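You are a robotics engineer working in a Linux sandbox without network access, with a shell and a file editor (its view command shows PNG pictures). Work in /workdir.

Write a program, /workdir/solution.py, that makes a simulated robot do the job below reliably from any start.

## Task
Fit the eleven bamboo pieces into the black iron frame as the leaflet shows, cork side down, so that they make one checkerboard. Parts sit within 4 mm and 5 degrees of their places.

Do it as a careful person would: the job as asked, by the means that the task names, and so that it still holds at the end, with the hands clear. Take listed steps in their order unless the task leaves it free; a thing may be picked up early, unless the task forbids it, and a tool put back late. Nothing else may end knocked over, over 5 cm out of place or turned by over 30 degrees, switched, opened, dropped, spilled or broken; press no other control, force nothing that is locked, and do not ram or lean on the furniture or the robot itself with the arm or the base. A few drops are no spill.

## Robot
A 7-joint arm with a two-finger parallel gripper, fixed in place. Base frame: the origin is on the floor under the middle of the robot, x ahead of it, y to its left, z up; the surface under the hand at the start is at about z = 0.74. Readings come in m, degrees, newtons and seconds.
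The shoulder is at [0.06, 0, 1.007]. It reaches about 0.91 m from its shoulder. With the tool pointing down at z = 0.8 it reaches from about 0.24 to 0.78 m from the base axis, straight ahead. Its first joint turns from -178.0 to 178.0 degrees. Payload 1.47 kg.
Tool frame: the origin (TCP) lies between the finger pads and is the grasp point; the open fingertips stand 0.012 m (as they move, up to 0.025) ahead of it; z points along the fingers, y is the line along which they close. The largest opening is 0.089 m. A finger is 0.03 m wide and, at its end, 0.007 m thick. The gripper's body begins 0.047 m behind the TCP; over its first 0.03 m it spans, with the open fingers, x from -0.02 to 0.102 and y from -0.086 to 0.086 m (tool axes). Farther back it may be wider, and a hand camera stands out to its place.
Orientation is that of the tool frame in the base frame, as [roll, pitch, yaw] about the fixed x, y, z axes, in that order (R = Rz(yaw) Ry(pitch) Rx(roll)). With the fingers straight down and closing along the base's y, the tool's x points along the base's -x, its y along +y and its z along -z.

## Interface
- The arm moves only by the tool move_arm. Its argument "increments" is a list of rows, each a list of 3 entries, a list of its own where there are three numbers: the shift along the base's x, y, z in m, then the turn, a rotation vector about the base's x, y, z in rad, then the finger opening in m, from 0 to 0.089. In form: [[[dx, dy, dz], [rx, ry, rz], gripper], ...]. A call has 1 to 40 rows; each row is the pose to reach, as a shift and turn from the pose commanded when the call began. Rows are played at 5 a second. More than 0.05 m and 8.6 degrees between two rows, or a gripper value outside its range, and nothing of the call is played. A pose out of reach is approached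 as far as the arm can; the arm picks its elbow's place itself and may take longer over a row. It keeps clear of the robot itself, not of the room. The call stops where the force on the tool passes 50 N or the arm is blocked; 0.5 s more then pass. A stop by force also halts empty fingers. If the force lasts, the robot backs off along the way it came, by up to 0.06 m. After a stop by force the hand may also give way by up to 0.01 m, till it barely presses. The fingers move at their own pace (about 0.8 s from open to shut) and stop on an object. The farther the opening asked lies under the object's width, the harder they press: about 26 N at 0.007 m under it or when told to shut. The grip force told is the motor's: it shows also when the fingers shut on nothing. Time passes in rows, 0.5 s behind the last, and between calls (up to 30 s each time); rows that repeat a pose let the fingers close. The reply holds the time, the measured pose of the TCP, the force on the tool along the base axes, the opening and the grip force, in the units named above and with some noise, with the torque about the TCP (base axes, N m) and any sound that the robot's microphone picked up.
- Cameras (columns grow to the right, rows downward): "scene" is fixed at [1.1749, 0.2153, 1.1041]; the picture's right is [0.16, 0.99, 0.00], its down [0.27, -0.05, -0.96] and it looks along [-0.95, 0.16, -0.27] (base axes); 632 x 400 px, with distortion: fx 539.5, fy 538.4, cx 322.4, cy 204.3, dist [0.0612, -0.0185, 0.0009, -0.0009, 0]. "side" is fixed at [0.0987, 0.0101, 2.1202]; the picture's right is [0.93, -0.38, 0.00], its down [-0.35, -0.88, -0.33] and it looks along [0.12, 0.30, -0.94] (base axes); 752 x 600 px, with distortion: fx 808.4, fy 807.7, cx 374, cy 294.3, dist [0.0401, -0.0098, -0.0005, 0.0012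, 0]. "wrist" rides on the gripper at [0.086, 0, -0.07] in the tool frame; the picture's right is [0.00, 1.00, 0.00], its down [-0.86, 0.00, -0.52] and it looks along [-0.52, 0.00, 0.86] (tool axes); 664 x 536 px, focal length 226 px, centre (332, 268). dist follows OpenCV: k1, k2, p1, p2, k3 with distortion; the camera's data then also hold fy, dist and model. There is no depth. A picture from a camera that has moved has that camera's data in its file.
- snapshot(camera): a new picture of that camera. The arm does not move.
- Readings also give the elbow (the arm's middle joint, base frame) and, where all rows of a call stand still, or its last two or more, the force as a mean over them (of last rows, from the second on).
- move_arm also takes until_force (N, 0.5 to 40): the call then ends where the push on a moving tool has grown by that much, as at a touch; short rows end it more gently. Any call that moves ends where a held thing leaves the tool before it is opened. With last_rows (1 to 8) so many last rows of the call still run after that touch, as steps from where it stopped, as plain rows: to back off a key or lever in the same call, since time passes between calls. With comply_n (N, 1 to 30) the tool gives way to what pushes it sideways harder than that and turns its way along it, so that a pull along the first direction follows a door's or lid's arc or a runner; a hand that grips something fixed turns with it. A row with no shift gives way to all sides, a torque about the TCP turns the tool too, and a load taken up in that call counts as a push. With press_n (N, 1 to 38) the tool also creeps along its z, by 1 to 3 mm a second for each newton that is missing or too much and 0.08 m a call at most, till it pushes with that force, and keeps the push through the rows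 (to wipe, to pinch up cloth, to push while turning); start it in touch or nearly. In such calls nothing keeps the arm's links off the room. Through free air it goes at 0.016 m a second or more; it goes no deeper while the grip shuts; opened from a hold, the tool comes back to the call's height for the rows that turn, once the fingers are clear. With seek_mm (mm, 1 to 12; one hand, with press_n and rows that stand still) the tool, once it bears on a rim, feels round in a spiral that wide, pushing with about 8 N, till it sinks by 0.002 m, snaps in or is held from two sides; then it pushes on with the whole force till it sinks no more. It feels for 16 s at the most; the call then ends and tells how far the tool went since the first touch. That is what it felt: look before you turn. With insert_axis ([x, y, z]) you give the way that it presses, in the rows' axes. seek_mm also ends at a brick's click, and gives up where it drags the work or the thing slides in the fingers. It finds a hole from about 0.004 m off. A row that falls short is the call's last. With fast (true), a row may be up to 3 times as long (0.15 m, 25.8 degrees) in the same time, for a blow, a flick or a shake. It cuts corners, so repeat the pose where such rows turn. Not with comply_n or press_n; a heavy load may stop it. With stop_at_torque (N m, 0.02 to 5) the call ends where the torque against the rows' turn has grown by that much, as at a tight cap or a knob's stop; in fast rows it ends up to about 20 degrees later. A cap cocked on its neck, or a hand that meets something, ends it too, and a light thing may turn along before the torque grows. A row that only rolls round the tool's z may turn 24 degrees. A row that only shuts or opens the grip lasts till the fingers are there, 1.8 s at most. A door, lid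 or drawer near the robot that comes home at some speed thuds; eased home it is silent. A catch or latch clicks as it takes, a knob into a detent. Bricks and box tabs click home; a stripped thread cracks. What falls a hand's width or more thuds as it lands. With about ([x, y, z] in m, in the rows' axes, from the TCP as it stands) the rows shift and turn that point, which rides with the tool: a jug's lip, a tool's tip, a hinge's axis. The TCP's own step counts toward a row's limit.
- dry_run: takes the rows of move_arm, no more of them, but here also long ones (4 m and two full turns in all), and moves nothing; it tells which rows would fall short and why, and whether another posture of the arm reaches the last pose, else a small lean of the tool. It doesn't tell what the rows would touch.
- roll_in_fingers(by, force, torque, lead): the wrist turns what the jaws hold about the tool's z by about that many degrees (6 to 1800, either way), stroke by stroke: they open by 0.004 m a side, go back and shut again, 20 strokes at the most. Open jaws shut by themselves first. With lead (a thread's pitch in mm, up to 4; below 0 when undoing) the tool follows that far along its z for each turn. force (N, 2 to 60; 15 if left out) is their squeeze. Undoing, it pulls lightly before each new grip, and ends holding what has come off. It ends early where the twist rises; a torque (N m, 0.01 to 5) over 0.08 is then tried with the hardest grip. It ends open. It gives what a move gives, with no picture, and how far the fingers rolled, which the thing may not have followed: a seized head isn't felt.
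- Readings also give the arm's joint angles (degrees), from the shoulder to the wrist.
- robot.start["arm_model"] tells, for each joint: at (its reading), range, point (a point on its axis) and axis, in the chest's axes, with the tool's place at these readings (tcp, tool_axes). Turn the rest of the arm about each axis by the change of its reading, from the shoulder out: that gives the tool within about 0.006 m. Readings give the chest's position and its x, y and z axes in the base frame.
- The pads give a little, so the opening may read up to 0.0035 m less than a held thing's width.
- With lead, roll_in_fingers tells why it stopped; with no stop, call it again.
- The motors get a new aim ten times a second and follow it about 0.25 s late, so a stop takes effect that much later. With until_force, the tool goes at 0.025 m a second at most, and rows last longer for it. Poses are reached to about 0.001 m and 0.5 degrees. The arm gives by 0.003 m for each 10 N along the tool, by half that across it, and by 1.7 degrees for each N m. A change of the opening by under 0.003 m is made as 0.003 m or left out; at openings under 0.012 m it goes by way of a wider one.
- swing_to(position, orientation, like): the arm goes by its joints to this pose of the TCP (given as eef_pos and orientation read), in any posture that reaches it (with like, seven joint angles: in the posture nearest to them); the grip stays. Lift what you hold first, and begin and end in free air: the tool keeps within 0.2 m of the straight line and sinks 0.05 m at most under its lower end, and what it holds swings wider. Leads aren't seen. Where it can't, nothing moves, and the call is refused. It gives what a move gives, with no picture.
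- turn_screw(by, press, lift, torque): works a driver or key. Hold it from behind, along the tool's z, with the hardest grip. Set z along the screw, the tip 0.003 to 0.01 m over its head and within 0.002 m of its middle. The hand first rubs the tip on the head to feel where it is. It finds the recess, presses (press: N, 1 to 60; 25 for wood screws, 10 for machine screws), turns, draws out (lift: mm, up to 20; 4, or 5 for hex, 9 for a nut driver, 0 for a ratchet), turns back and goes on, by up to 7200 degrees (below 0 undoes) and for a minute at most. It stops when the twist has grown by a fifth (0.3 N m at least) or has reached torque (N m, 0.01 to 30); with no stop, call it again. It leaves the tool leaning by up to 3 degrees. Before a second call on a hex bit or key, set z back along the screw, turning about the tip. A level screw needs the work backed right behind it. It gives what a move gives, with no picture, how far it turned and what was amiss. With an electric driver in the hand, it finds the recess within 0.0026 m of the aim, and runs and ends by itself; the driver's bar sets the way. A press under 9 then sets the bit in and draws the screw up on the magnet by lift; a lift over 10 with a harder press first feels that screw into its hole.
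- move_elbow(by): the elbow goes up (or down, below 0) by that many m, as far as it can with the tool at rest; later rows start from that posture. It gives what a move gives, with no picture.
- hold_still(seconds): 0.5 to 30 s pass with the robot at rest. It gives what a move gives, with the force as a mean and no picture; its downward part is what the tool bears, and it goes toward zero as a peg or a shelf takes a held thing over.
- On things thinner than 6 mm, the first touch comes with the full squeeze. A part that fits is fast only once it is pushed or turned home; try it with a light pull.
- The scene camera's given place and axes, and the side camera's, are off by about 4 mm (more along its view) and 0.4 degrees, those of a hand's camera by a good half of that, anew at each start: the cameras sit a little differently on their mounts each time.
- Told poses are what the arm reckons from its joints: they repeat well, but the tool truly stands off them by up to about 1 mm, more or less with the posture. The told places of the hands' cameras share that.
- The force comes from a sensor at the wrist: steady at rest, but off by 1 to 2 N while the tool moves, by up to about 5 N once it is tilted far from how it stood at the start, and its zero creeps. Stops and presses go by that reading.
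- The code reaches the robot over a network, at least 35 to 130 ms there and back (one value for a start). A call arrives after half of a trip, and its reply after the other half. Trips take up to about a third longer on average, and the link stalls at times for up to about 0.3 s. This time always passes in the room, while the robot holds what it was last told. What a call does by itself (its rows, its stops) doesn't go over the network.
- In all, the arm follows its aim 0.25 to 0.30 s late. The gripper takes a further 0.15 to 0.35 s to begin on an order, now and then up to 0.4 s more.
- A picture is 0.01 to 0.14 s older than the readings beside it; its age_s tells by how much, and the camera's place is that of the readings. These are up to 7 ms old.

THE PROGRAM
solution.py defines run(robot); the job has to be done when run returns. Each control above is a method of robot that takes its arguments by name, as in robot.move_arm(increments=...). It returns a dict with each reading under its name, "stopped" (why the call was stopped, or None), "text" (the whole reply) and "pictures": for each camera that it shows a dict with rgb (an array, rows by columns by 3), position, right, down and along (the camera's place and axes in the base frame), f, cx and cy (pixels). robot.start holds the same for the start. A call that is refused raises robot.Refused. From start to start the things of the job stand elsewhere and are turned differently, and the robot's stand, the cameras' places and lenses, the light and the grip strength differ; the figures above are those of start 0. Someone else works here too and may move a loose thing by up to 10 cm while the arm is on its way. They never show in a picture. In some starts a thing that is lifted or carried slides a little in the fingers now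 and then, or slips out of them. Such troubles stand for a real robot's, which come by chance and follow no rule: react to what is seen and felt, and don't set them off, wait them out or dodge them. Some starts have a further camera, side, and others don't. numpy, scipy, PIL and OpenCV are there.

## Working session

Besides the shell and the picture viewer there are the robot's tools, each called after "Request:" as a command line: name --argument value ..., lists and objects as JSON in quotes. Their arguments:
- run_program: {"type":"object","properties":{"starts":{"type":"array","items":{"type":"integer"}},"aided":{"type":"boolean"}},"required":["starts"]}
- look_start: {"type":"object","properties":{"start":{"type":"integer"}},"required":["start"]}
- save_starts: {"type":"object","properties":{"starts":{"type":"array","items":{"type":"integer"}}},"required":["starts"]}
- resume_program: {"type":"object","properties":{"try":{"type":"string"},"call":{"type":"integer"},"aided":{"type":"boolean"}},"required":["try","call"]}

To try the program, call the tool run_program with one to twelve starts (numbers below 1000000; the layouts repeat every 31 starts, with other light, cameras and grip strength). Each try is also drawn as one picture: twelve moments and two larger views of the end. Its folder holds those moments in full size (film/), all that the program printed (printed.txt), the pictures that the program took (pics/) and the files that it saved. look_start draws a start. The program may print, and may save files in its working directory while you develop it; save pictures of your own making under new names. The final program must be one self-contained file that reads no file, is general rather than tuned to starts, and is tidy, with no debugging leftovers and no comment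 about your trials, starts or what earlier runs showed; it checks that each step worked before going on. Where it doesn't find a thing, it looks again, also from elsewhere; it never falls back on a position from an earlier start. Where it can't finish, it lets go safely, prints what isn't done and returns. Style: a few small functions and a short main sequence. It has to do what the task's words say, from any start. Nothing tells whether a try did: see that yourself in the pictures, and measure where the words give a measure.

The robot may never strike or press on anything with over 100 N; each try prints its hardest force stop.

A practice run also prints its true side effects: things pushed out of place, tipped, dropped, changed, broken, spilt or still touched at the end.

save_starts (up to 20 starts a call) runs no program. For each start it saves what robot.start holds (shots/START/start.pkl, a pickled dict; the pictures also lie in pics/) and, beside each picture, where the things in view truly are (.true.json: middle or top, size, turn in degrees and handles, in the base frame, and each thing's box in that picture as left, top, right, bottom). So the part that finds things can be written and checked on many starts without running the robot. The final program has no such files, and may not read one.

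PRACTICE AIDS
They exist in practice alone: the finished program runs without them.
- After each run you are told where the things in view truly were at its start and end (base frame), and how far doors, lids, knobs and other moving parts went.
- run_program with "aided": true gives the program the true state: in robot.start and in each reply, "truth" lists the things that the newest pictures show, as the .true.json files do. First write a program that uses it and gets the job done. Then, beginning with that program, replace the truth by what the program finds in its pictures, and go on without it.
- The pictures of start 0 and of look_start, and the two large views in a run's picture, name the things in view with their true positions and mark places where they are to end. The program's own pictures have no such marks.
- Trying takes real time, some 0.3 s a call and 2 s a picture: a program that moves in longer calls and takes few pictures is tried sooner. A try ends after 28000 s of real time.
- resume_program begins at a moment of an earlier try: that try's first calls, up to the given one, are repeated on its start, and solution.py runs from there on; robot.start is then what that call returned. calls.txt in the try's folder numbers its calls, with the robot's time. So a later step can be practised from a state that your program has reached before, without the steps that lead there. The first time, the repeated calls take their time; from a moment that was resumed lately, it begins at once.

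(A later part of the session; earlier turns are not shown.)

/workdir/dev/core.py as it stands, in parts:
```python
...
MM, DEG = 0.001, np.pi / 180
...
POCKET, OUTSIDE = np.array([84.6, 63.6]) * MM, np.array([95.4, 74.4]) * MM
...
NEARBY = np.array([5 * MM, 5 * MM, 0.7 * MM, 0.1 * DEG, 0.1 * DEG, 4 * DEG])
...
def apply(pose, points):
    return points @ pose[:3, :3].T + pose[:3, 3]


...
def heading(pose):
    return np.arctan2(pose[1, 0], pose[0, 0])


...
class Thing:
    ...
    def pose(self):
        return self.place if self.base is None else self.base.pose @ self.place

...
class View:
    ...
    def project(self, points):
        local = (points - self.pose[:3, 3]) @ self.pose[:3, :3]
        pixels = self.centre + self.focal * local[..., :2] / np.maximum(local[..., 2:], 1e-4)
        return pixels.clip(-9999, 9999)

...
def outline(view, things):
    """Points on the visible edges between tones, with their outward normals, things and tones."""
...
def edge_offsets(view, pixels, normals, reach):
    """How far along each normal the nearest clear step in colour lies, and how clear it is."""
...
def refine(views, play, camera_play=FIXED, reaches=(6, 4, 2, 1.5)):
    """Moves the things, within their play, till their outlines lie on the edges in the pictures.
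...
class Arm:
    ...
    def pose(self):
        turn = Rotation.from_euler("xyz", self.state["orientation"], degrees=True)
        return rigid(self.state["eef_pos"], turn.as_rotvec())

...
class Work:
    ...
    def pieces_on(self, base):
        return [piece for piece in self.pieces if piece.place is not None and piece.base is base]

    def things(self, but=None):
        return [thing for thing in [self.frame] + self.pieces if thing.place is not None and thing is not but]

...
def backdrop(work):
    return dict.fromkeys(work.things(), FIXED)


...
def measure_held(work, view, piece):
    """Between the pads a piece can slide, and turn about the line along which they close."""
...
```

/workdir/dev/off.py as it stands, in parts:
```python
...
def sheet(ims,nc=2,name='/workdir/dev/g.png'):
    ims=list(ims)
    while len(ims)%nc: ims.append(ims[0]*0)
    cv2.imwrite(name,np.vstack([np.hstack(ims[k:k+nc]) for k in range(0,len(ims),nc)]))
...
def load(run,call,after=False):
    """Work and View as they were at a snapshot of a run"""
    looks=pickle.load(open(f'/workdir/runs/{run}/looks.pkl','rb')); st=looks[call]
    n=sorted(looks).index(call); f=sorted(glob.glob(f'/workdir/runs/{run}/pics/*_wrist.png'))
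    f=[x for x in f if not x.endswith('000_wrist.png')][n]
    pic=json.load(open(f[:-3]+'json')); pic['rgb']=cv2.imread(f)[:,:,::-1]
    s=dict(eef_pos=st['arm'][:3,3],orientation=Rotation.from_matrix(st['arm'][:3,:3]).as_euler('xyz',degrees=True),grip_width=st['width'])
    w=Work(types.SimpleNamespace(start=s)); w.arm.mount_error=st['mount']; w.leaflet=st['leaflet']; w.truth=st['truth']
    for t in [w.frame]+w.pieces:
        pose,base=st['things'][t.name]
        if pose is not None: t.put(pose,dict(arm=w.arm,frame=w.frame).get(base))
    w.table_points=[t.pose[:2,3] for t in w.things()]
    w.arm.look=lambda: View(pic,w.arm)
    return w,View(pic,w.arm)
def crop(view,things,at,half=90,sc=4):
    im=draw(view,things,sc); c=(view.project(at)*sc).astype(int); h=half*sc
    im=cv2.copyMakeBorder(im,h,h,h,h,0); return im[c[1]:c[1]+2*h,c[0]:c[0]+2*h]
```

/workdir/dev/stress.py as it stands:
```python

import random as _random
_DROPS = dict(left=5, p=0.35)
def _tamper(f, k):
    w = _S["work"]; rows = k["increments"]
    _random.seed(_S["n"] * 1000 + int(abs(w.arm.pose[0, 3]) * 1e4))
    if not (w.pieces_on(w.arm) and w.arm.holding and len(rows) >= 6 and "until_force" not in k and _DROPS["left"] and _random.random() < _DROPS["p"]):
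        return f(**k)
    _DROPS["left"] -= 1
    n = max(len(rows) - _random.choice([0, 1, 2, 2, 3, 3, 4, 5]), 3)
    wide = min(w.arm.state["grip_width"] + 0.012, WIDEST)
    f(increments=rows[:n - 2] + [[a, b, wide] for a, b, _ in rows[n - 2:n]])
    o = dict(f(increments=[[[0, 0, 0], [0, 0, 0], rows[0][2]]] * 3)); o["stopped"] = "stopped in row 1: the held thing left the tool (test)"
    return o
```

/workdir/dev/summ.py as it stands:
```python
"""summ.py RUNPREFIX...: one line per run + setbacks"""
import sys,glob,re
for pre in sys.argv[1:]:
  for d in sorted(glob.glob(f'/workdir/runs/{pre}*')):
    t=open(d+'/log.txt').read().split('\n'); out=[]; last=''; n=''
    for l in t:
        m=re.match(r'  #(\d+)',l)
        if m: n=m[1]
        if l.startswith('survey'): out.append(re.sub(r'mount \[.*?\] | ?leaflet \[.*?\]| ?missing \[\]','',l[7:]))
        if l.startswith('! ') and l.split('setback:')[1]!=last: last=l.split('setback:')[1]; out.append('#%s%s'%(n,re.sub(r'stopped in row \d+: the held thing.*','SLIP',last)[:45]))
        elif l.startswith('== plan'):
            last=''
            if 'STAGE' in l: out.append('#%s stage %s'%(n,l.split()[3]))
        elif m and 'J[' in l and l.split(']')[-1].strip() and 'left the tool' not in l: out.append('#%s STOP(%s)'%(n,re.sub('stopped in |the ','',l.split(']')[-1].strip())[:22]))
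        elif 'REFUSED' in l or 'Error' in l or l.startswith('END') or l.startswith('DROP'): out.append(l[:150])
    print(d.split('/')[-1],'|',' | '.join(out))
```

Request:
run_program --starts '[1,9,12,15,20,26]' --aided true

```text
start 1: the program ran to its end; ended at 489 s after 275 calls; force stops 0; side effects: inlay angle is still touched; picture: runs/012_start1/film.png
truly, at the start (base frame, m): iron frame middle [0.562, -0.005, 0.749], turned -94.0 degrees; long bamboo piece middle [0.362, -0.038, 0.75], turned -101.0 degrees; square bamboo piece middle [0.37, -0.217, 0.75], turned -164.0 degrees; corner bamboo piece middle [0.638, -0.235, 0.75], turned 153.0 degrees; hooked bamboo piece middle [0.434, 0.144, 0.75], turned -97.0 degrees; stepped bamboo piece middle [0.342, 0.059, 0.75], turned -171.0 degrees; tee bamboo piece middle [0.41, 0.289, 0.75], turned -37.0 degrees; notched bamboo piece middle [0.593, -0.153, 0.75], turned 18.0 degrees; thick bamboo piece middle [0.54, 0.159, 0.75], turned 89.0 degrees; zigzag bamboo piece middle [0.648, 0.264, 0.75], turned -170.0 degrees; angle bamboo piece middle [0.459, -0.176, 0.75], turned -112.0 degrees; crooked bamboo piece middle [0.532, 0.268, 0.75], turned -28.0 degrees; half corn cob middle [0.378, 0.41, 0.762], turned -100.0 degrees; corn holder middle [0.521, 0.366, 0.749], turned 70.0 degrees; half corn cob middle [0.378, 0.59, 0.762], turned -94.0 degrees; corn holder middle [0.504, 0.453, 0.749], turned 30.0 degrees
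truly, at the end (base frame, m): iron frame middle [0.562, -0.005, 0.749], turned -94.0 degrees; long bamboo piece middle [0.362, -0.038, 0.75], turned -101.0 degrees; square bamboo piece middle [0.37, -0.217, 0.75], turned -164.0 degrees; corner bamboo piece middle [0.545, 0.059, 0.758], turned -93.0 degrees; hooked bamboo piece middle [0.434, 0.144, 0.75], turned -97.0 degrees; stepped bamboo piece middle [0.577, 0.057, 0.758], turned -94.0 degrees; tee bamboo piece middle [0.546, -0.067, 0.758], turned -94.0 degrees; notched bamboo piece middle [0.578, -0.059, 0.758], turned -94.0 degrees; thick bamboo piece middle [0.54, 0.159, 0.75], turned 89.0 degrees; zigzag bamboo piece middle [0.574, 0.026, 0.758], turned -94.0 degrees; angle bamboo piece middle [0.534, 0.049, 0.892], turned -94.0 degrees; crooked bamboo piece middle [0.571, -0.017, 0.758], turned -94.0 degrees; leaflet middle [0.787, -0.01, 0.873], turned -90.0 degrees; corn holder middle [0.521, 0.366, 0.749], turned 70.0 degrees; half corn cob middle [0.378, 0.41, 0.762], turned -100.0 degrees; corn holder middle [0.616, 0.407, 0.749], turned 105.0 degrees
calls 275 seated 6 cpu 31

start 9: the program ran to its end; ended at 454 s after 253 calls; force stops 0; side effects: inlay angle is still touched; picture: runs/012_start9/film.png
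truly, at the start (base frame, m): iron frame middle [0.461, 0.573, 0.749], turned 2.0 degrees; long bamboo piece middle [0.292, 0.369, 0.75], turned -85.0 degrees; square bamboo piece middle [0.513, 0.346, 0.75], turned -46.0 degrees; corner bamboo piece middle [0.586, 0.402, 0.75], turned 56.0 degrees; hooked bamboo piece middle [0.188, 0.518, 0.75], turned -87.0 degrees; stepped bamboo piece middle [0.658, 0.602, 0.75], turned -86.0 degrees; tee bamboo piece middle [0.294, 0.515, 0.75], turned 70.0 degrees; notched bamboo piece middle [0.654, 0.528, 0.75], turned 9.0 degrees; thick bamboo piece middle [0.431, 0.385, 0.75], turned -57.0 degrees; zigzag bamboo piece middle [0.264, 0.626, 0.75], turned -5.0 degrees; angle bamboo piece middle [0.678, 0.399, 0.75], turned 82.0 degrees; crooked bamboo piece middle [0.19, 0.368, 0.75], turned -58.0 degrees; half corn cob middle [0.04, 0.378, 0.762], turned -10.0 degrees; half corn cob middle [-0.14, 0.378, 0.762], turned -4.0 degrees; corn holder middle [-0.003, 0.504, 0.749], turned 120.0 degrees; corn holder middle [0.084, 0.52, 0.749], turned 160.0 degrees
truly, at the end (base frame, m): iron frame middle [0.461, 0.573, 0.749], turned 2.0 degrees; long bamboo piece middle [0.292, 0.369, 0.75], turned -85.0 degrees; square bamboo piece middle [0.513, 0.346, 0.75], turned -46.0 degrees; corner bamboo piece middle [0.399, 0.548, 0.758], turned 2.0 degrees; hooked bamboo piece middle [0.188, 0.518, 0.75], turned -87.0 degrees; stepped bamboo piece middle [0.397, 0.58, 0.758], turned 2.0 degrees; tee bamboo piece middle [0.524, 0.564, 0.758], turned 2.0 degrees; notched bamboo piece middle [0.513, 0.596, 0.758], turned 3.0 degrees; thick bamboo piece middle [0.431, 0.385, 0.75], turned -57.0 degrees; zigzag bamboo piece middle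 [0.428, 0.581, 0.758], turned 2.0 degrees; angle bamboo piece middle [0.409, 0.538, 0.89], turned 2.0 degrees; crooked bamboo piece middle [0.47, 0.583, 0.758], turned 2.0 degrees; leaflet middle [0.46, 0.787, 0.873], turned 0.0 degrees; corn holder middle [0.084, 0.52, 0.749], turned 160.0 degrees; corn holder middle [0.043, 0.616, 0.749], turned -165.0 degrees; half corn cob middle [0.04, 0.378, 0.762], turned -10.0 degrees
calls 253 seated 6 cpu 27

start 12: the program ran to its end; ended at 569 s after 315 calls; force stops 0; side effects: inlay long is still touched; picture: runs/012_start12/film.png
truly, at the start (base frame, m): iron frame middle [0.406, 0.517, 0.749], turned 1.0 degrees; long bamboo piece middle [0.386, 0.363, 0.75], turned -45.0 degrees; square bamboo piece middle [0.668, 0.465, 0.75], turned -125.0 degrees; corner bamboo piece middle [0.365, 0.281, 0.75], turned 19.0 degrees; hooked bamboo piece middle [0.258, 0.305, 0.75], turned 142.0 degrees; stepped bamboo piece middle [0.604, 0.337, 0.75], turned -162.0 degrees; tee bamboo piece middle [0.204, 0.446, 0.75], turned -147.0 degrees; notched bamboo piece middle [0.578, 0.467, 0.75], turned -164.0 degrees; thick bamboo piece middle [0.22, 0.551, 0.75], turned -159.0 degrees; zigzag bamboo piece middle [0.118, 0.542, 0.75], turned -100.0 degrees; angle bamboo piece middle [0.663, 0.624, 0.75], turned -158.0 degrees; crooked bamboo piece middle [0.16, 0.326, 0.75], turned -95.0 degrees; corn holder middle [0.034, 0.47, 0.749], turned 160.0 degrees; corn holder middle [-0.007, 0.566, 0.749], turned -165.0 degrees; corn holder middle [-0.053, 0.454, 0.749], turned 120.0 degrees; half corn cob middle [-0.01, 0.328, 0.762], turned -10.0 degrees
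truly, at the end (base frame, m): iron frame middle [0.406, 0.517, 0.749], turned 1.0 degrees; long bamboo piece middle [0.365, 0.443, 0.893], turned 1.0 degrees; square bamboo piece middle [0.406, 0.474, 0.758], turned 1.0 degrees; corner bamboo piece middle [0.343, 0.494, 0.758], turned 1.0 degrees; hooked bamboo piece middle [0.258, 0.305, 0.75], turned 142.0 degrees; stepped bamboo piece middle [0.343, 0.526, 0.758], turned 0.0 degrees; tee bamboo piece middle [0.469, 0.506, 0.758], turned 1.0 degrees; notched bamboo piece middle [0.458, 0.538, 0.758], turned 1.0 degrees; thick bamboo piece middle [0.22, 0.551, 0.75], turned -159.0 degrees; zigzag bamboo piece middle [0.374, 0.527, 0.758], turned 1.0 degrees; angle bamboo piece middle [0.354, 0.483, 0.758], turned 2.0 degrees; crooked bamboo piece middle [0.416, 0.527, 0.758], turned 1.0 degrees; leaflet middle [0.389, 0.729, 0.873], turned -1.0 degrees; corn holder middle [0.034, 0.47, 0.749], turned 160.0 degrees; half corn cob middle [-0.01, 0.328, 0.762], turned -10.0 degrees; corn holder middle [-0.007, 0.566, 0.749], turned -165.0 degrees
calls 315 seated 8 cpu 41

start 15: the program ran to its end; ended at 331 s after 153 calls; force stops 0; side effects: none; picture: runs/012_start15/film.png
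truly, at the start (base frame, m): iron frame middle [0.518, 0.51, 0.749], turned 85.0 degrees; long bamboo piece middle [0.438, 0.331, 0.75], turned -87.0 degrees; square bamboo piece middle [0.495, 0.362, 0.75], turned -177.0 degrees; corner bamboo piece middle [0.712, 0.295, 0.75], turned -2.0 degrees; hooked bamboo piece middle [0.576, 0.318, 0.75], turned -100.0 degrees; stepped bamboo piece middle [0.695, 0.368, 0.75], turned 42.0 degrees; tee bamboo piece middle [0.329, 0.367, 0.75], turned -127.0 degrees; notched bamboo piece middle [0.69, 0.579, 0.75], turned -24.0 degrees; thick bamboo piece middle [0.36, 0.484, 0.75], turned 116.0 degrees; zigzag bamboo piece middle [0.189, 0.555, 0.75], turned -130.0 degrees; angle bamboo piece middle [0.697, 0.461, 0.75], turned 74.0 degrees; crooked bamboo piece middle [0.176, 0.329, 0.75], turned -87.0 degrees
truly, at the end (base frame, m): iron frame middle [0.518, 0.51, 0.749], turned 85.0 degrees; long bamboo piece middle [0.438, 0.331, 0.75], turned -87.0 degrees; square bamboo piece middle [0.495, 0.362, 0.75], turned -177.0 degrees; corner bamboo piece middle [0.712, 0.295, 0.75], turned -2.0 degrees; hooked bamboo piece middle [0.576, 0.318, 0.75], turned -100.0 degrees; stepped bamboo piece middle [0.503, 0.449, 0.758], turned 85.0 degrees; tee bamboo piece middle [0.412, 0.458, 0.761], turned -180.0 degrees; notched bamboo piece middle [0.503, 0.564, 0.758], turned 85.0 degrees; thick bamboo piece middle [0.359, 0.486, 0.75], turned 120.0 degrees; zigzag bamboo piece middle [0.507, 0.48, 0.758], turned 85.0 degrees; angle bamboo piece middle [0.697, 0.461, 0.75], turned 74.0 degrees; crooked bamboo piece middle [0.509, 0.522, 0.758], turned 85.0 degrees; leaflet middle [0.466, 0.731, 0.873], turned -1.0 degrees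; corn holder middle [0.084, 0.47, 0.749], turned 160.0 degrees; corn holder middle [0.043, 0.566, 0.749], turned -165.0 degrees; half corn cob middle [0.04, 0.328, 0.762], turned -10.0 degrees
calls 153 seated 4 cpu 42

start 20: the program ran to its end; ended at 1007 s after 529 calls; force stops 0; side effects: inlay angle is still touched; picture: runs/012_start20/film.png
truly, at the start (base frame, m): iron frame middle [0.722, -0.049, 0.749], turned -95.0 degrees; long bamboo piece middle [0.773, 0.132, 0.75], turned -111.0 degrees; square bamboo piece middle [0.61, 0.096, 0.75], turned 148.0 degrees; corner bamboo piece middle [0.708, -0.214, 0.75], turned 158.0 degrees; hooked bamboo piece middle [0.648, 0.274, 0.75], turned -4.0 degrees; stepped bamboo piece middle [0.819, -0.217, 0.75], turned -101.0 degrees; tee bamboo piece middle [0.528, 0.045, 0.75], turned -15.0 degrees; notched bamboo piece middle [0.606, -0.215, 0.75], turned -61.0 degrees; thick bamboo piece middle [0.823, 0.303, 0.75], turned 61.0 degrees; zigzag bamboo piece middle [0.673, 0.183, 0.75], turned 29.0 degrees; angle bamboo piece middle [0.491, -0.162, 0.75], turned 74.0 degrees; crooked bamboo piece middle [0.509, 0.314, 0.75], turned -21.0 degrees
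truly, at the end (base frame, m): iron frame middle [0.722, -0.049, 0.749], turned -95.0 degrees; long bamboo piece middle [0.773, 0.132, 0.75], turned -111.0 degrees; square bamboo piece middle [0.61, 0.096, 0.75], turned 148.0 degrees; corner bamboo piece middle [0.705, 0.015, 0.758], turned -95.0 degrees; hooked bamboo piece middle [0.648, 0.274, 0.75], turned -4.0 degrees; stepped bamboo piece middle [0.737, 0.013, 0.758], turned -95.0 degrees; tee bamboo piece middle [0.705, -0.111, 0.758], turned -95.0 degrees; notched bamboo piece middle [0.737, -0.103, 0.758], turned -95.0 degrees; thick bamboo piece middle [0.823, 0.303, 0.75], turned 61.0 degrees; zigzag bamboo piece middle [0.734, -0.019, 0.758], turned -95.0 degrees; angle bamboo piece middle [0.693, 0.006, 0.892], turned -95.0 degrees; crooked bamboo piece middle [0.731, -0.061, 0.758], turned -95.0 degrees; leaflet middle [0.937, 0.04, 0.873], turned -90.0 degrees; corn holder middle [0.671, 0.416, 0.749], turned 70.0 degrees
calls 529 seated 6 cpu 49

start 26: the program ran to its end; ended at 502 s after 276 calls; force stops 0; side effects: inlay corner is still touched; picture: runs/012_start26/film.png
truly, at the start (base frame, m): iron frame middle [0.422, 0.516, 0.749], turned -4.0 degrees; long bamboo piece middle [0.402, 0.321, 0.75], turned 66.0 degrees; square bamboo piece middle [0.635, 0.286, 0.75], turned 59.0 degrees; corner bamboo piece middle [0.49, 0.321, 0.75], turned 117.0 degrees; hooked bamboo piece middle [0.186, 0.416, 0.75], turned 102.0 degrees; stepped bamboo piece middle [0.581, 0.506, 0.75], turned -50.0 degrees; tee bamboo piece middle [0.324, 0.351, 0.75], turned 171.0 degrees; notched bamboo piece middle [0.667, 0.59, 0.75], turned 77.0 degrees; thick bamboo piece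 middle [0.205, 0.54, 0.75], turned -33.0 degrees; zigzag bamboo piece middle [0.119, 0.668, 0.75], turned 93.0 degrees; angle bamboo piece middle [0.609, 0.385, 0.75], turned 147.0 degrees; crooked bamboo piece middle [0.149, 0.291, 0.75], turned -136.0 degrees; corn holder middle [0.034, 0.47, 0.749], turned 160.0 degrees; corn holder middle [-0.053, 0.454, 0.749], turned 120.0 degrees; half corn cob middle [-0.01, 0.328, 0.762], turned -10.0 degrees; corn holder middle [-0.007, 0.566, 0.749], turned -165.0 degrees
truly, at the end (base frame, m): iron frame middle [0.422, 0.516, 0.749], turned -4.0 degrees; long bamboo piece middle [0.402, 0.321, 0.75], turned 66.0 degrees; square bamboo piece middle [0.635, 0.286, 0.75], turned 59.0 degrees; corner bamboo piece middle [0.357, 0.497, 0.893], turned -3.0 degrees; hooked bamboo piece middle [0.186, 0.416, 0.75], turned 102.0 degrees; stepped bamboo piece middle [0.36, 0.529, 0.758], turned -4.0 degrees; tee bamboo piece middle [0.483, 0.5, 0.758], turned -4.0 degrees; notched bamboo piece middle [0.475, 0.532, 0.758], turned -4.0 degrees; thick bamboo piece middle [0.205, 0.54, 0.75], turned -33.0 degrees; zigzag bamboo piece middle [0.391, 0.526, 0.758], turned -4.0 degrees; angle bamboo piece middle [0.609, 0.385, 0.75], turned 147.0 degrees; crooked bamboo piece middle [0.432, 0.524, 0.758], turned -4.0 degrees; leaflet middle [0.41, 0.737, 0.873], turned 0.0 degrees; corn holder middle [0.034, 0.47, 0.749], turned 160.0 degrees; corn holder middle [-0.007, 0.566, 0.749], turned -165.0 degrees; half corn cob middle [-0.01, 0.328, 0.762], turned -10.0 degrees
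calls 276 seated 5 cpu 35
```

```bash
cd /workdir/dev
python summ.py 012 | cut -c1-520; grep -h -A3 "snapshot" ../runs/012_start{26,9,12}/log.txt | grep -B1 -A1 "fit frame n2" | cut -c1-150 | head -14
```

```text
012_start1 |  | #17 SLIP | #116 STOP(row 14: force on tool ) | #136 the frame is not where it was | #140 STOP(row 9: force on tool c) | #159 the frame is not where it was | #163 STOP(row 8: force on tool c) | #182 the frame is not where it was | #205 the frame is not where it was | #209 STOP(row 8: force on tool c) | #228 the frame is not where it was | #251 the frame is not where it was | #274 the frame is not where it was | END seated 6
012_start12 |  | #114 stage 7 | #165 the frame is not where it was | #169 STOP(row 9: force on tool c) | #188 the frame is not where it was | #192 STOP(row 8: force on tool c) | #211 the frame is not where it was | #234 the frame is not where it was | #251 piece 9 is not where it was | #268 the frame is not where it was | #272 STOP(row 9: force on tool c) | #291 the frame is not where it was | #314 the frame is not where it was | END seated 8
012_start15 |  | #52 stage 4 | #89 piece 5 has slid in the fingers | #107 piece 5 has slid in the fingers | #123 piece 5 has slid in the fingers | #127 STOP(row 9: force on tool c) | #138 SLIP | #146 no grip reaches piece 5 and its slot | END seated 4
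012_start20 |  | #47 SLIP | #384 the frame is not where it was | #389 STOP(row 8: force on tool c) | #408 the frame is not where it was | #413 STOP(row 8: force on tool c) | #432 the frame is not where it was | #437 STOP(row 9: force on tool c) | #456 the frame is not where it was | #461 STOP(row 9: force on tool c) | #480 the frame is not where it was | #485 STOP(row 8: force on tool c) | #504 the frame is not where it was | #509 STOP(row 9: force on tool c) | #528 the frame is not where it was | END seated 6
012_start26 |  | #58 stage 4 | #97 piece 5 has slid in the fingers | #102 STOP(row 9: force on tool c) | #129 piece 5 does not sit in its slot | #165 the frame is not where it was | #169 STOP(row 8: force on tool c) | #187 the frame is not where it was | #209 the frame is not where it was | #213 STOP(row 8: force on tool c) | #231 the frame is not where it was | #253 the frame is not where it was | #275 the frame is not where it was | END seated 5
012_start9 |  missing ['piece 8'] | #17 stage 1 | #65 SLIP | #109 the frame is not where it was | #113 STOP(row 9: force on tool c) | #131 SLIP | #146 SLIP | #163 the frame is not where it was | #167 STOP(row 9: force on tool c) | #185 the frame is not where it was | #216 the frame is not where it was | #252 the frame is not where it was | END seated 6
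    fit frame n1 0.25 moved [0.11 0.32 0.15 | -0.03 -0.02 0.18]  vs truth [-0.4 -0.5  0.1] yaw 0.4 tilt 0 mytilt 0
    fit frame n2 0.27 moved [0.12 0.33 0.14 | -0.03 -0.02 0.17]  vs truth [-0.3 -0.5  0.1] yaw 0.4 tilt 0 mytilt 0
--
--
    fit frame n1 0.15 moved [0.33 0.48 0.28 | -0.03 -0.02 0.05]  vs truth [-0.1 -0.2  0.3] yaw 0.3 tilt 0 mytilt 0
    fit frame n2 0.15 moved [0.33 0.48 0.28 | -0.03 -0.02 0.05]  vs truth [-0.1 -0.2  0.3] yaw 0.3 tilt 0 mytilt 0
--
--
    fit frame n1 0.19 moved [0.01 0.44 0.10 | -0.02 -0.02 0.08]  vs truth [-0.6 -0.5  0.1] yaw 0.4 tilt 0 mytilt 0
    fit frame n2 0.19 moved [0.01 0.44 0.10 | -0.02 -0.02 0.08]  vs truth [-0.6 -0.5  0.1] yaw 0.4 tilt 0 mytilt 0
--
--
    fit frame n1 0.15 moved [-0.00 0.46 0.41 | -0.02 -0.02 0.11]  vs truth [-0.3 -0.4  0.4] yaw 0.3 tilt 0 mytilt 0
    fit frame n2 0.15 moved [-0.00 0.46 0.41 | -0.02 -0.02 0.11]  vs truth [-0.3 -0.4  0.4] yaw 0.3 tilt 0 mytilt 0
```

```bash
cd /workdir/dev; cat > t12.py <<'E'
from off import *
ims=[]
for run,call in (('012_start1',136),('012_start12',268),('012_start26',165),('012_start15',89)):
    w,v=load(run,call); p=w.pieces_on(w.arm)[0]
    try: measure_held(w,v,p)
    except Setback as e: print(e, w.truth['tee bamboo piece'],apply(p.pose,np.array([0,0,.01])),heading(p.pose)/DEG)
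    refine([v],backdrop(w)|{w.frame:NEARBY})
    ims.append(crop(v,w.things(),w.frame.pose[:3,3]*.6+.4*p.pose[:3,3],160,2)[80:560])
sheet(ims)
E
python t12.py
```

```text
piece 5 has slid in the fingers {'name': 'tee bamboo piece', 'centre': [0.536, 0.573, 0.794], 'size': [0.041, 0.062, 0.02], 'yaw': 84.0, 'tilt': 0, 'foot_top_z': [0.783, 0.804]} [0.53543589 0.57227799 0.79324697] 84.84003493739131
```

View /workdir/dev/g.png

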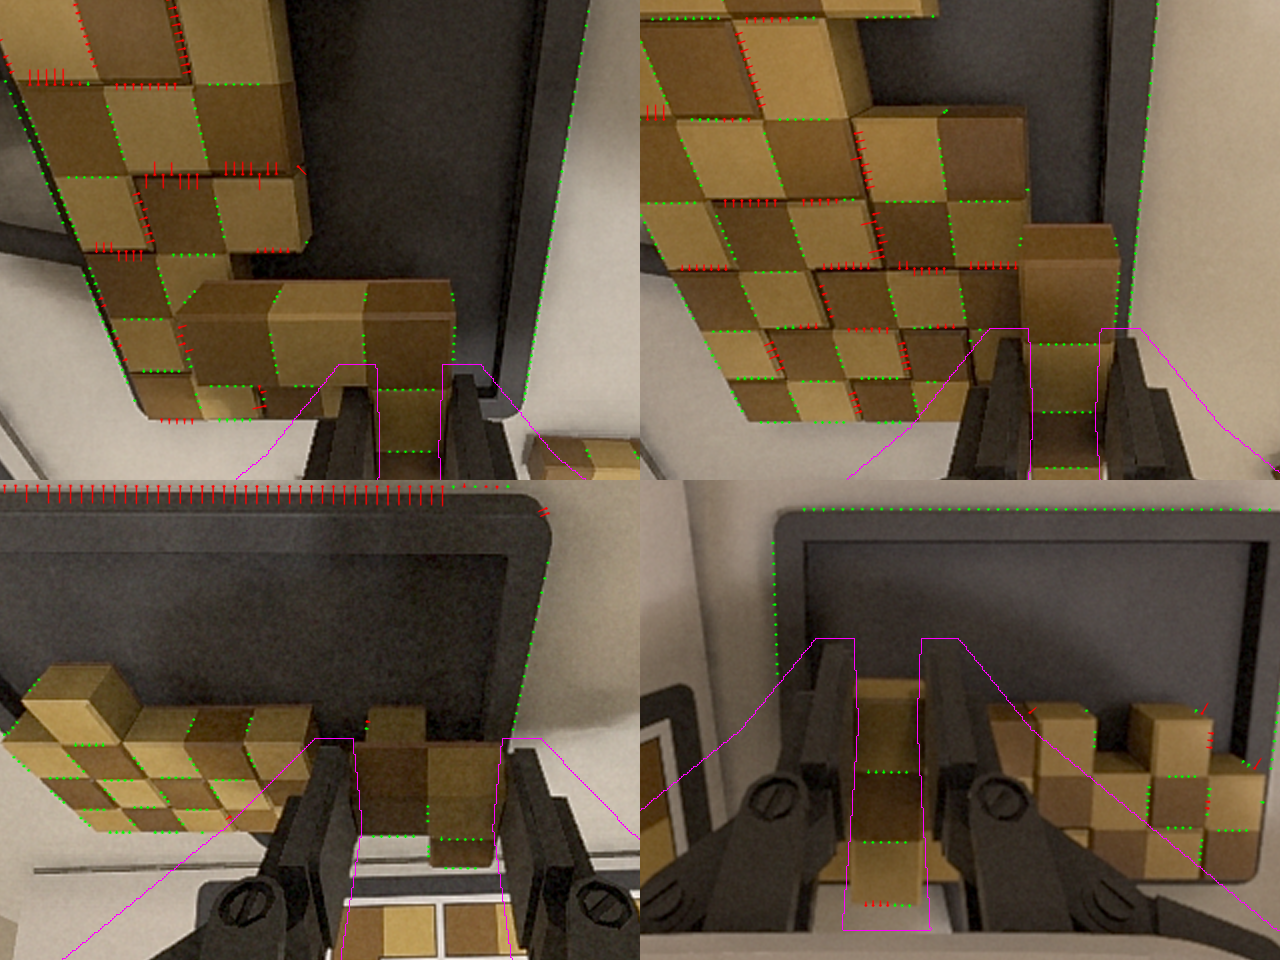

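```bash
cd /workdir/dev; cat > t15.py <<'E'
from off import *
rows=[]
for run in ('012_start1','012_start12','012_start26','012_start9','011_start0'):
    looks=pickle.load(open(f'/workdir/runs/{run}/looks.pkl','rb'))
    for call in [c for c in sorted(looks) if looks[c]['things']['piece 1'][1]=='frame' and looks[c]['arm'][2,3]<.84][:40]:
        w,v=load(run,call); refine([v],backdrop(w)|{w.frame:NEARBY})
        P,n,o,t,tr=outline(v,w.things()); k=(o==0)&(tr<.1)
        if k.sum()<8: continue
        P,n=P[k],n[k]; uv=v.project(P); off,cl=edge_offsets(v,uv,n,4)
        loc=apply(inv(w.frame.pose),P); ax=(abs(loc[:,0])-OUTSIDE[0]<abs(loc[:,1])-OUTSIDE[1]).astype(int)
        for a in (0,1):
            m=(ax==a)&(cl>.5)
            if m.sum()<6: continue
            out=np.zeros((m.sum(),3)); out[:,a]=np.sign(loc[m,a]); out=out@w.frame.pose[:3,:3].T
            rate=((v.project(P[m]+out*1e-4)-uv[m])*n[m]).sum(1)/.1
            d=v.pose[:3,3]-P[m]; rows.append((np.median((d*out).sum(1)/d[:,2]),np.median(off[m]/rate)))
rows=np.array(rows)
for lo in np.arange(0,1,.1):
    m=(rows[:,0]>=lo)&(rows[:,0]<lo+.1)
    if m.any(): print('tan %.1f n %d offset mm %.2f sd %.2f'%(lo+.05,m.sum(),np.median(rows[m,1]),rows[m,1].std()))
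E
python t15.py; cd ../runs; sed -n '/#47 /,/#75 /p' 012_start20/log.txt | grep -vE "^  #" | cut -c1-200 | head -24; echo; sed -n '/#104 /,/#135 /p' 012_start26/log.txt | grep -E "plan|fit piece|until_force': 10|seats" | cut -c1-200; echo;  sed -n '/#105 /,/#128 /p' 012_start1/log.txt | grep -E "plan|fit piece|until_force': 10|seats" | cut -c1-200; sed -n '/#138 /,/#147 /p' 012_start15/log.txt | grep -vE "^  #" | cut -c1-200 | head
```

```text
tan 0.1 n 27 offset mm -0.23 sd 0.34
tan 0.2 n 15 offset mm -0.23 sd 0.35
tan 0.2 n 25 offset mm -0.59 sd 0.79
tan 0.4 n 10 offset mm -1.33 sd 0.52
tan 0.5 n 4 offset mm -0.37 sd 0.73
tan 0.6 n 2 offset mm -2.12 sd 0.15
tan 0.7 n 1 offset mm -2.36 sd 0.00
tan 0.8 n 12 offset mm -2.60 sd 0.11
tan 0.9 n 3 offset mm -2.70 sd 0.06
tan 1.0 n 1 offset mm -2.14 sd 0.00
! take setback: stopped in row 3: the held thing left the tool; the commanded pose is now the measured one
! next_step setback: stopped in row 3: the held thing left the tool; the commanded pose is now the measured one
 > recover
 > search
    stock missing [('piece 4', [0.606, -0.215, 0.75], 0), ('piece 6', [0.708, -0.214, 0.75], 0)]
 > search
    stock missing [('piece 10', [0.648, 0.274, 0.75], 0), ('piece 11', [0.823, 0.303, 0.75], 0)]
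 > search
    stock missing [('piece 6', [0.708, -0.214, 0.75], 0)]
 > search

== plan piece 5 cost 2.0 width 20 grip [-10. -27.  35.]: r0.47 az53 turn27 lean8 -> r0.63 az49 turn-143 lean8 SLOT (1.3s)
    fit piece 5 n2 0.93 moved [-0.09 0.05 0.11 | -0.00 0.00 0.17]  vs truth [ 0.  -0.3  0.2] yaw -0.3 tilt 0 mytilt 0
    fit piece 5 n1 0.25 moved [-0.01 -0.13 -0.08 | 0.13 -0.01 0.00]  vs truth [-0.  -0.1  0.4] yaw 0.4 tilt 0 mytilt 0
    fit piece 5 n36 0.66 moved [-0.04 4.23 -3.54 | 2.78 -0.18 0.03]  vs truth [-0.1  3.7 -3. ] yaw 0.4 tilt 0 mytilt 3
    seats 1:0.4,-0.5,-0.3 2:0.2,-0.5,-0.2 3:-0.4,-0.2,-0.1 4:0.2,0.2,0.1
    fit piece 5 n1 0.66 moved [-0.29 0.26 -0.06 | -0.47 0.03 0.01]  vs truth [-0.6  3.3 -3.5] yaw -0.0 tilt 3 mytilt 1
    fit piece 5 n36 0.71 moved [-0.20 2.08 -1.43 | 1.25 -0.09 -0.00]  vs truth [-0.5  4.9 -4.9] yaw -0.0 tilt 3 mytilt 1
    seats 1:0.4,-0.6,-0.4 2:0.2,-0.5,-0.2 3:-0.4,-0.2,-0.1 4:0.2,0.1,0.1
  #126 move n25 {'until_force': 10} t241 pos [0.4716, 0.4699, 0.7905] ori [-180.0, -11.8, -93.9] g20.4/18 F[0.7, -0.2, 0.4] J[81, 62, -52, 70, 38, 76, 126] 
    seats 1:0.5,-0.6,-0.2 2:0.2,-0.5,-0.2 3:-0.4,-0.2,-0.1 4:0.0,0.0,0.2 5:0.3,0.0,0.1
    fit piece 5 n1 0.03 moved [0.41 -0.35 -0.21 | 0.18 0.08 0.57] slot [0.43 -0.32 -0.21 | 0.17 0.09 0.57] vs truth [ 0.1  6.6 -0. ] yaw -0.2 tilt 0 mytilt 0

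    fit piece 6 n1 0.92 moved [0.65 -0.04 -0.11 | 0.75 -0.05 -0.01]  vs truth [ 0.4 -0.   0.2] yaw 0.5 tilt 0 mytilt 1
    seats 1:-0.3,-0.7,-0.3 2:-0.4,0.1,0.1 3:0.3,0.4,0.2 4:0.1,0.7,0.2 5:0.2,-0.0,0.6
  #116 move n19 {'until_force': 10} t219 pos [0.5329, 0.0357, 0.8013] ori [179.4, -15.8, 86.2] g20.4/20 F[-0.2, -0.1, -0.3] J[-16, 16, 15, 128, 20, 36, -103] stopped in row 14: the force on the tool c
    fit piece 6 n1 0.91 moved [-0.25 0.08 -0.11 | 0.14 -0.01 -0.01]  vs truth [ 0.9  0.5 -0.8] yaw -0.1 tilt 1 mytilt 0
    seats 1:-0.6,-0.0,-0.4 2:-0.2,-0.0,0.1 3:0.3,0.4,0.2 4:0.1,0.7,0.2 5:0.2,-0.2,0.7
  #124 move n18 {'until_force': 10} t231 pos [0.5331, 0.0359, 0.7927] ori [-179.9, -15.1, 85.8] g20.4/20 F[-1.2, 0.1, 2.3] J[-15, 18, 15, 128, 18, 36, -102] 
    seats 1:-0.7,0.5,-0.3 2:-0.3,0.1,0.1 3:0.2,0.3,0.2 4:0.1,0.7,0.2 5:0.1,-0.3,0.8 6:0.2,-0.3,0.3
    fit piece 6 n1 0.65 moved [-0.31 -0.18 -0.19 | 0.13 -0.02 0.75] slot [0.20 -0.29 -0.19 | 0.01 0.13 0.75] vs truth [-0.4 -0.1 -0.4] yaw -0.4 tilt 0 mytilt 0
== plan piece 7 cost 2.5 width 20 grip [ -7. -21.  33.]: r0.42 az-23 turn-89 lean0 -> r0.46 az7 turn-102 lean-0 SLOT (1.6s)
! insert setback: stopped in row 11: the held thing left the tool; the commanded pose is now the measured one
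! next_step setback: stopped in row 11: the held thing left the tool; the commanded pose is now the measured one
 > recover
 > search
    stock missing [('piece 5', [0.412, 0.458, 0.761], 90)]
    fit piece 5 n4 0.71 moved [-1.80 -0.54 0.77 | 0.29 -1.21 -0.33]  vs truth [-0.8  0.4  0. ] yaw -6.3 tilt 90 mytilt 93
! plan_move setback: no grip reaches piece 5 and its slot
! next_step setback: no grip reaches piece 5 and its slot
 > recover
```

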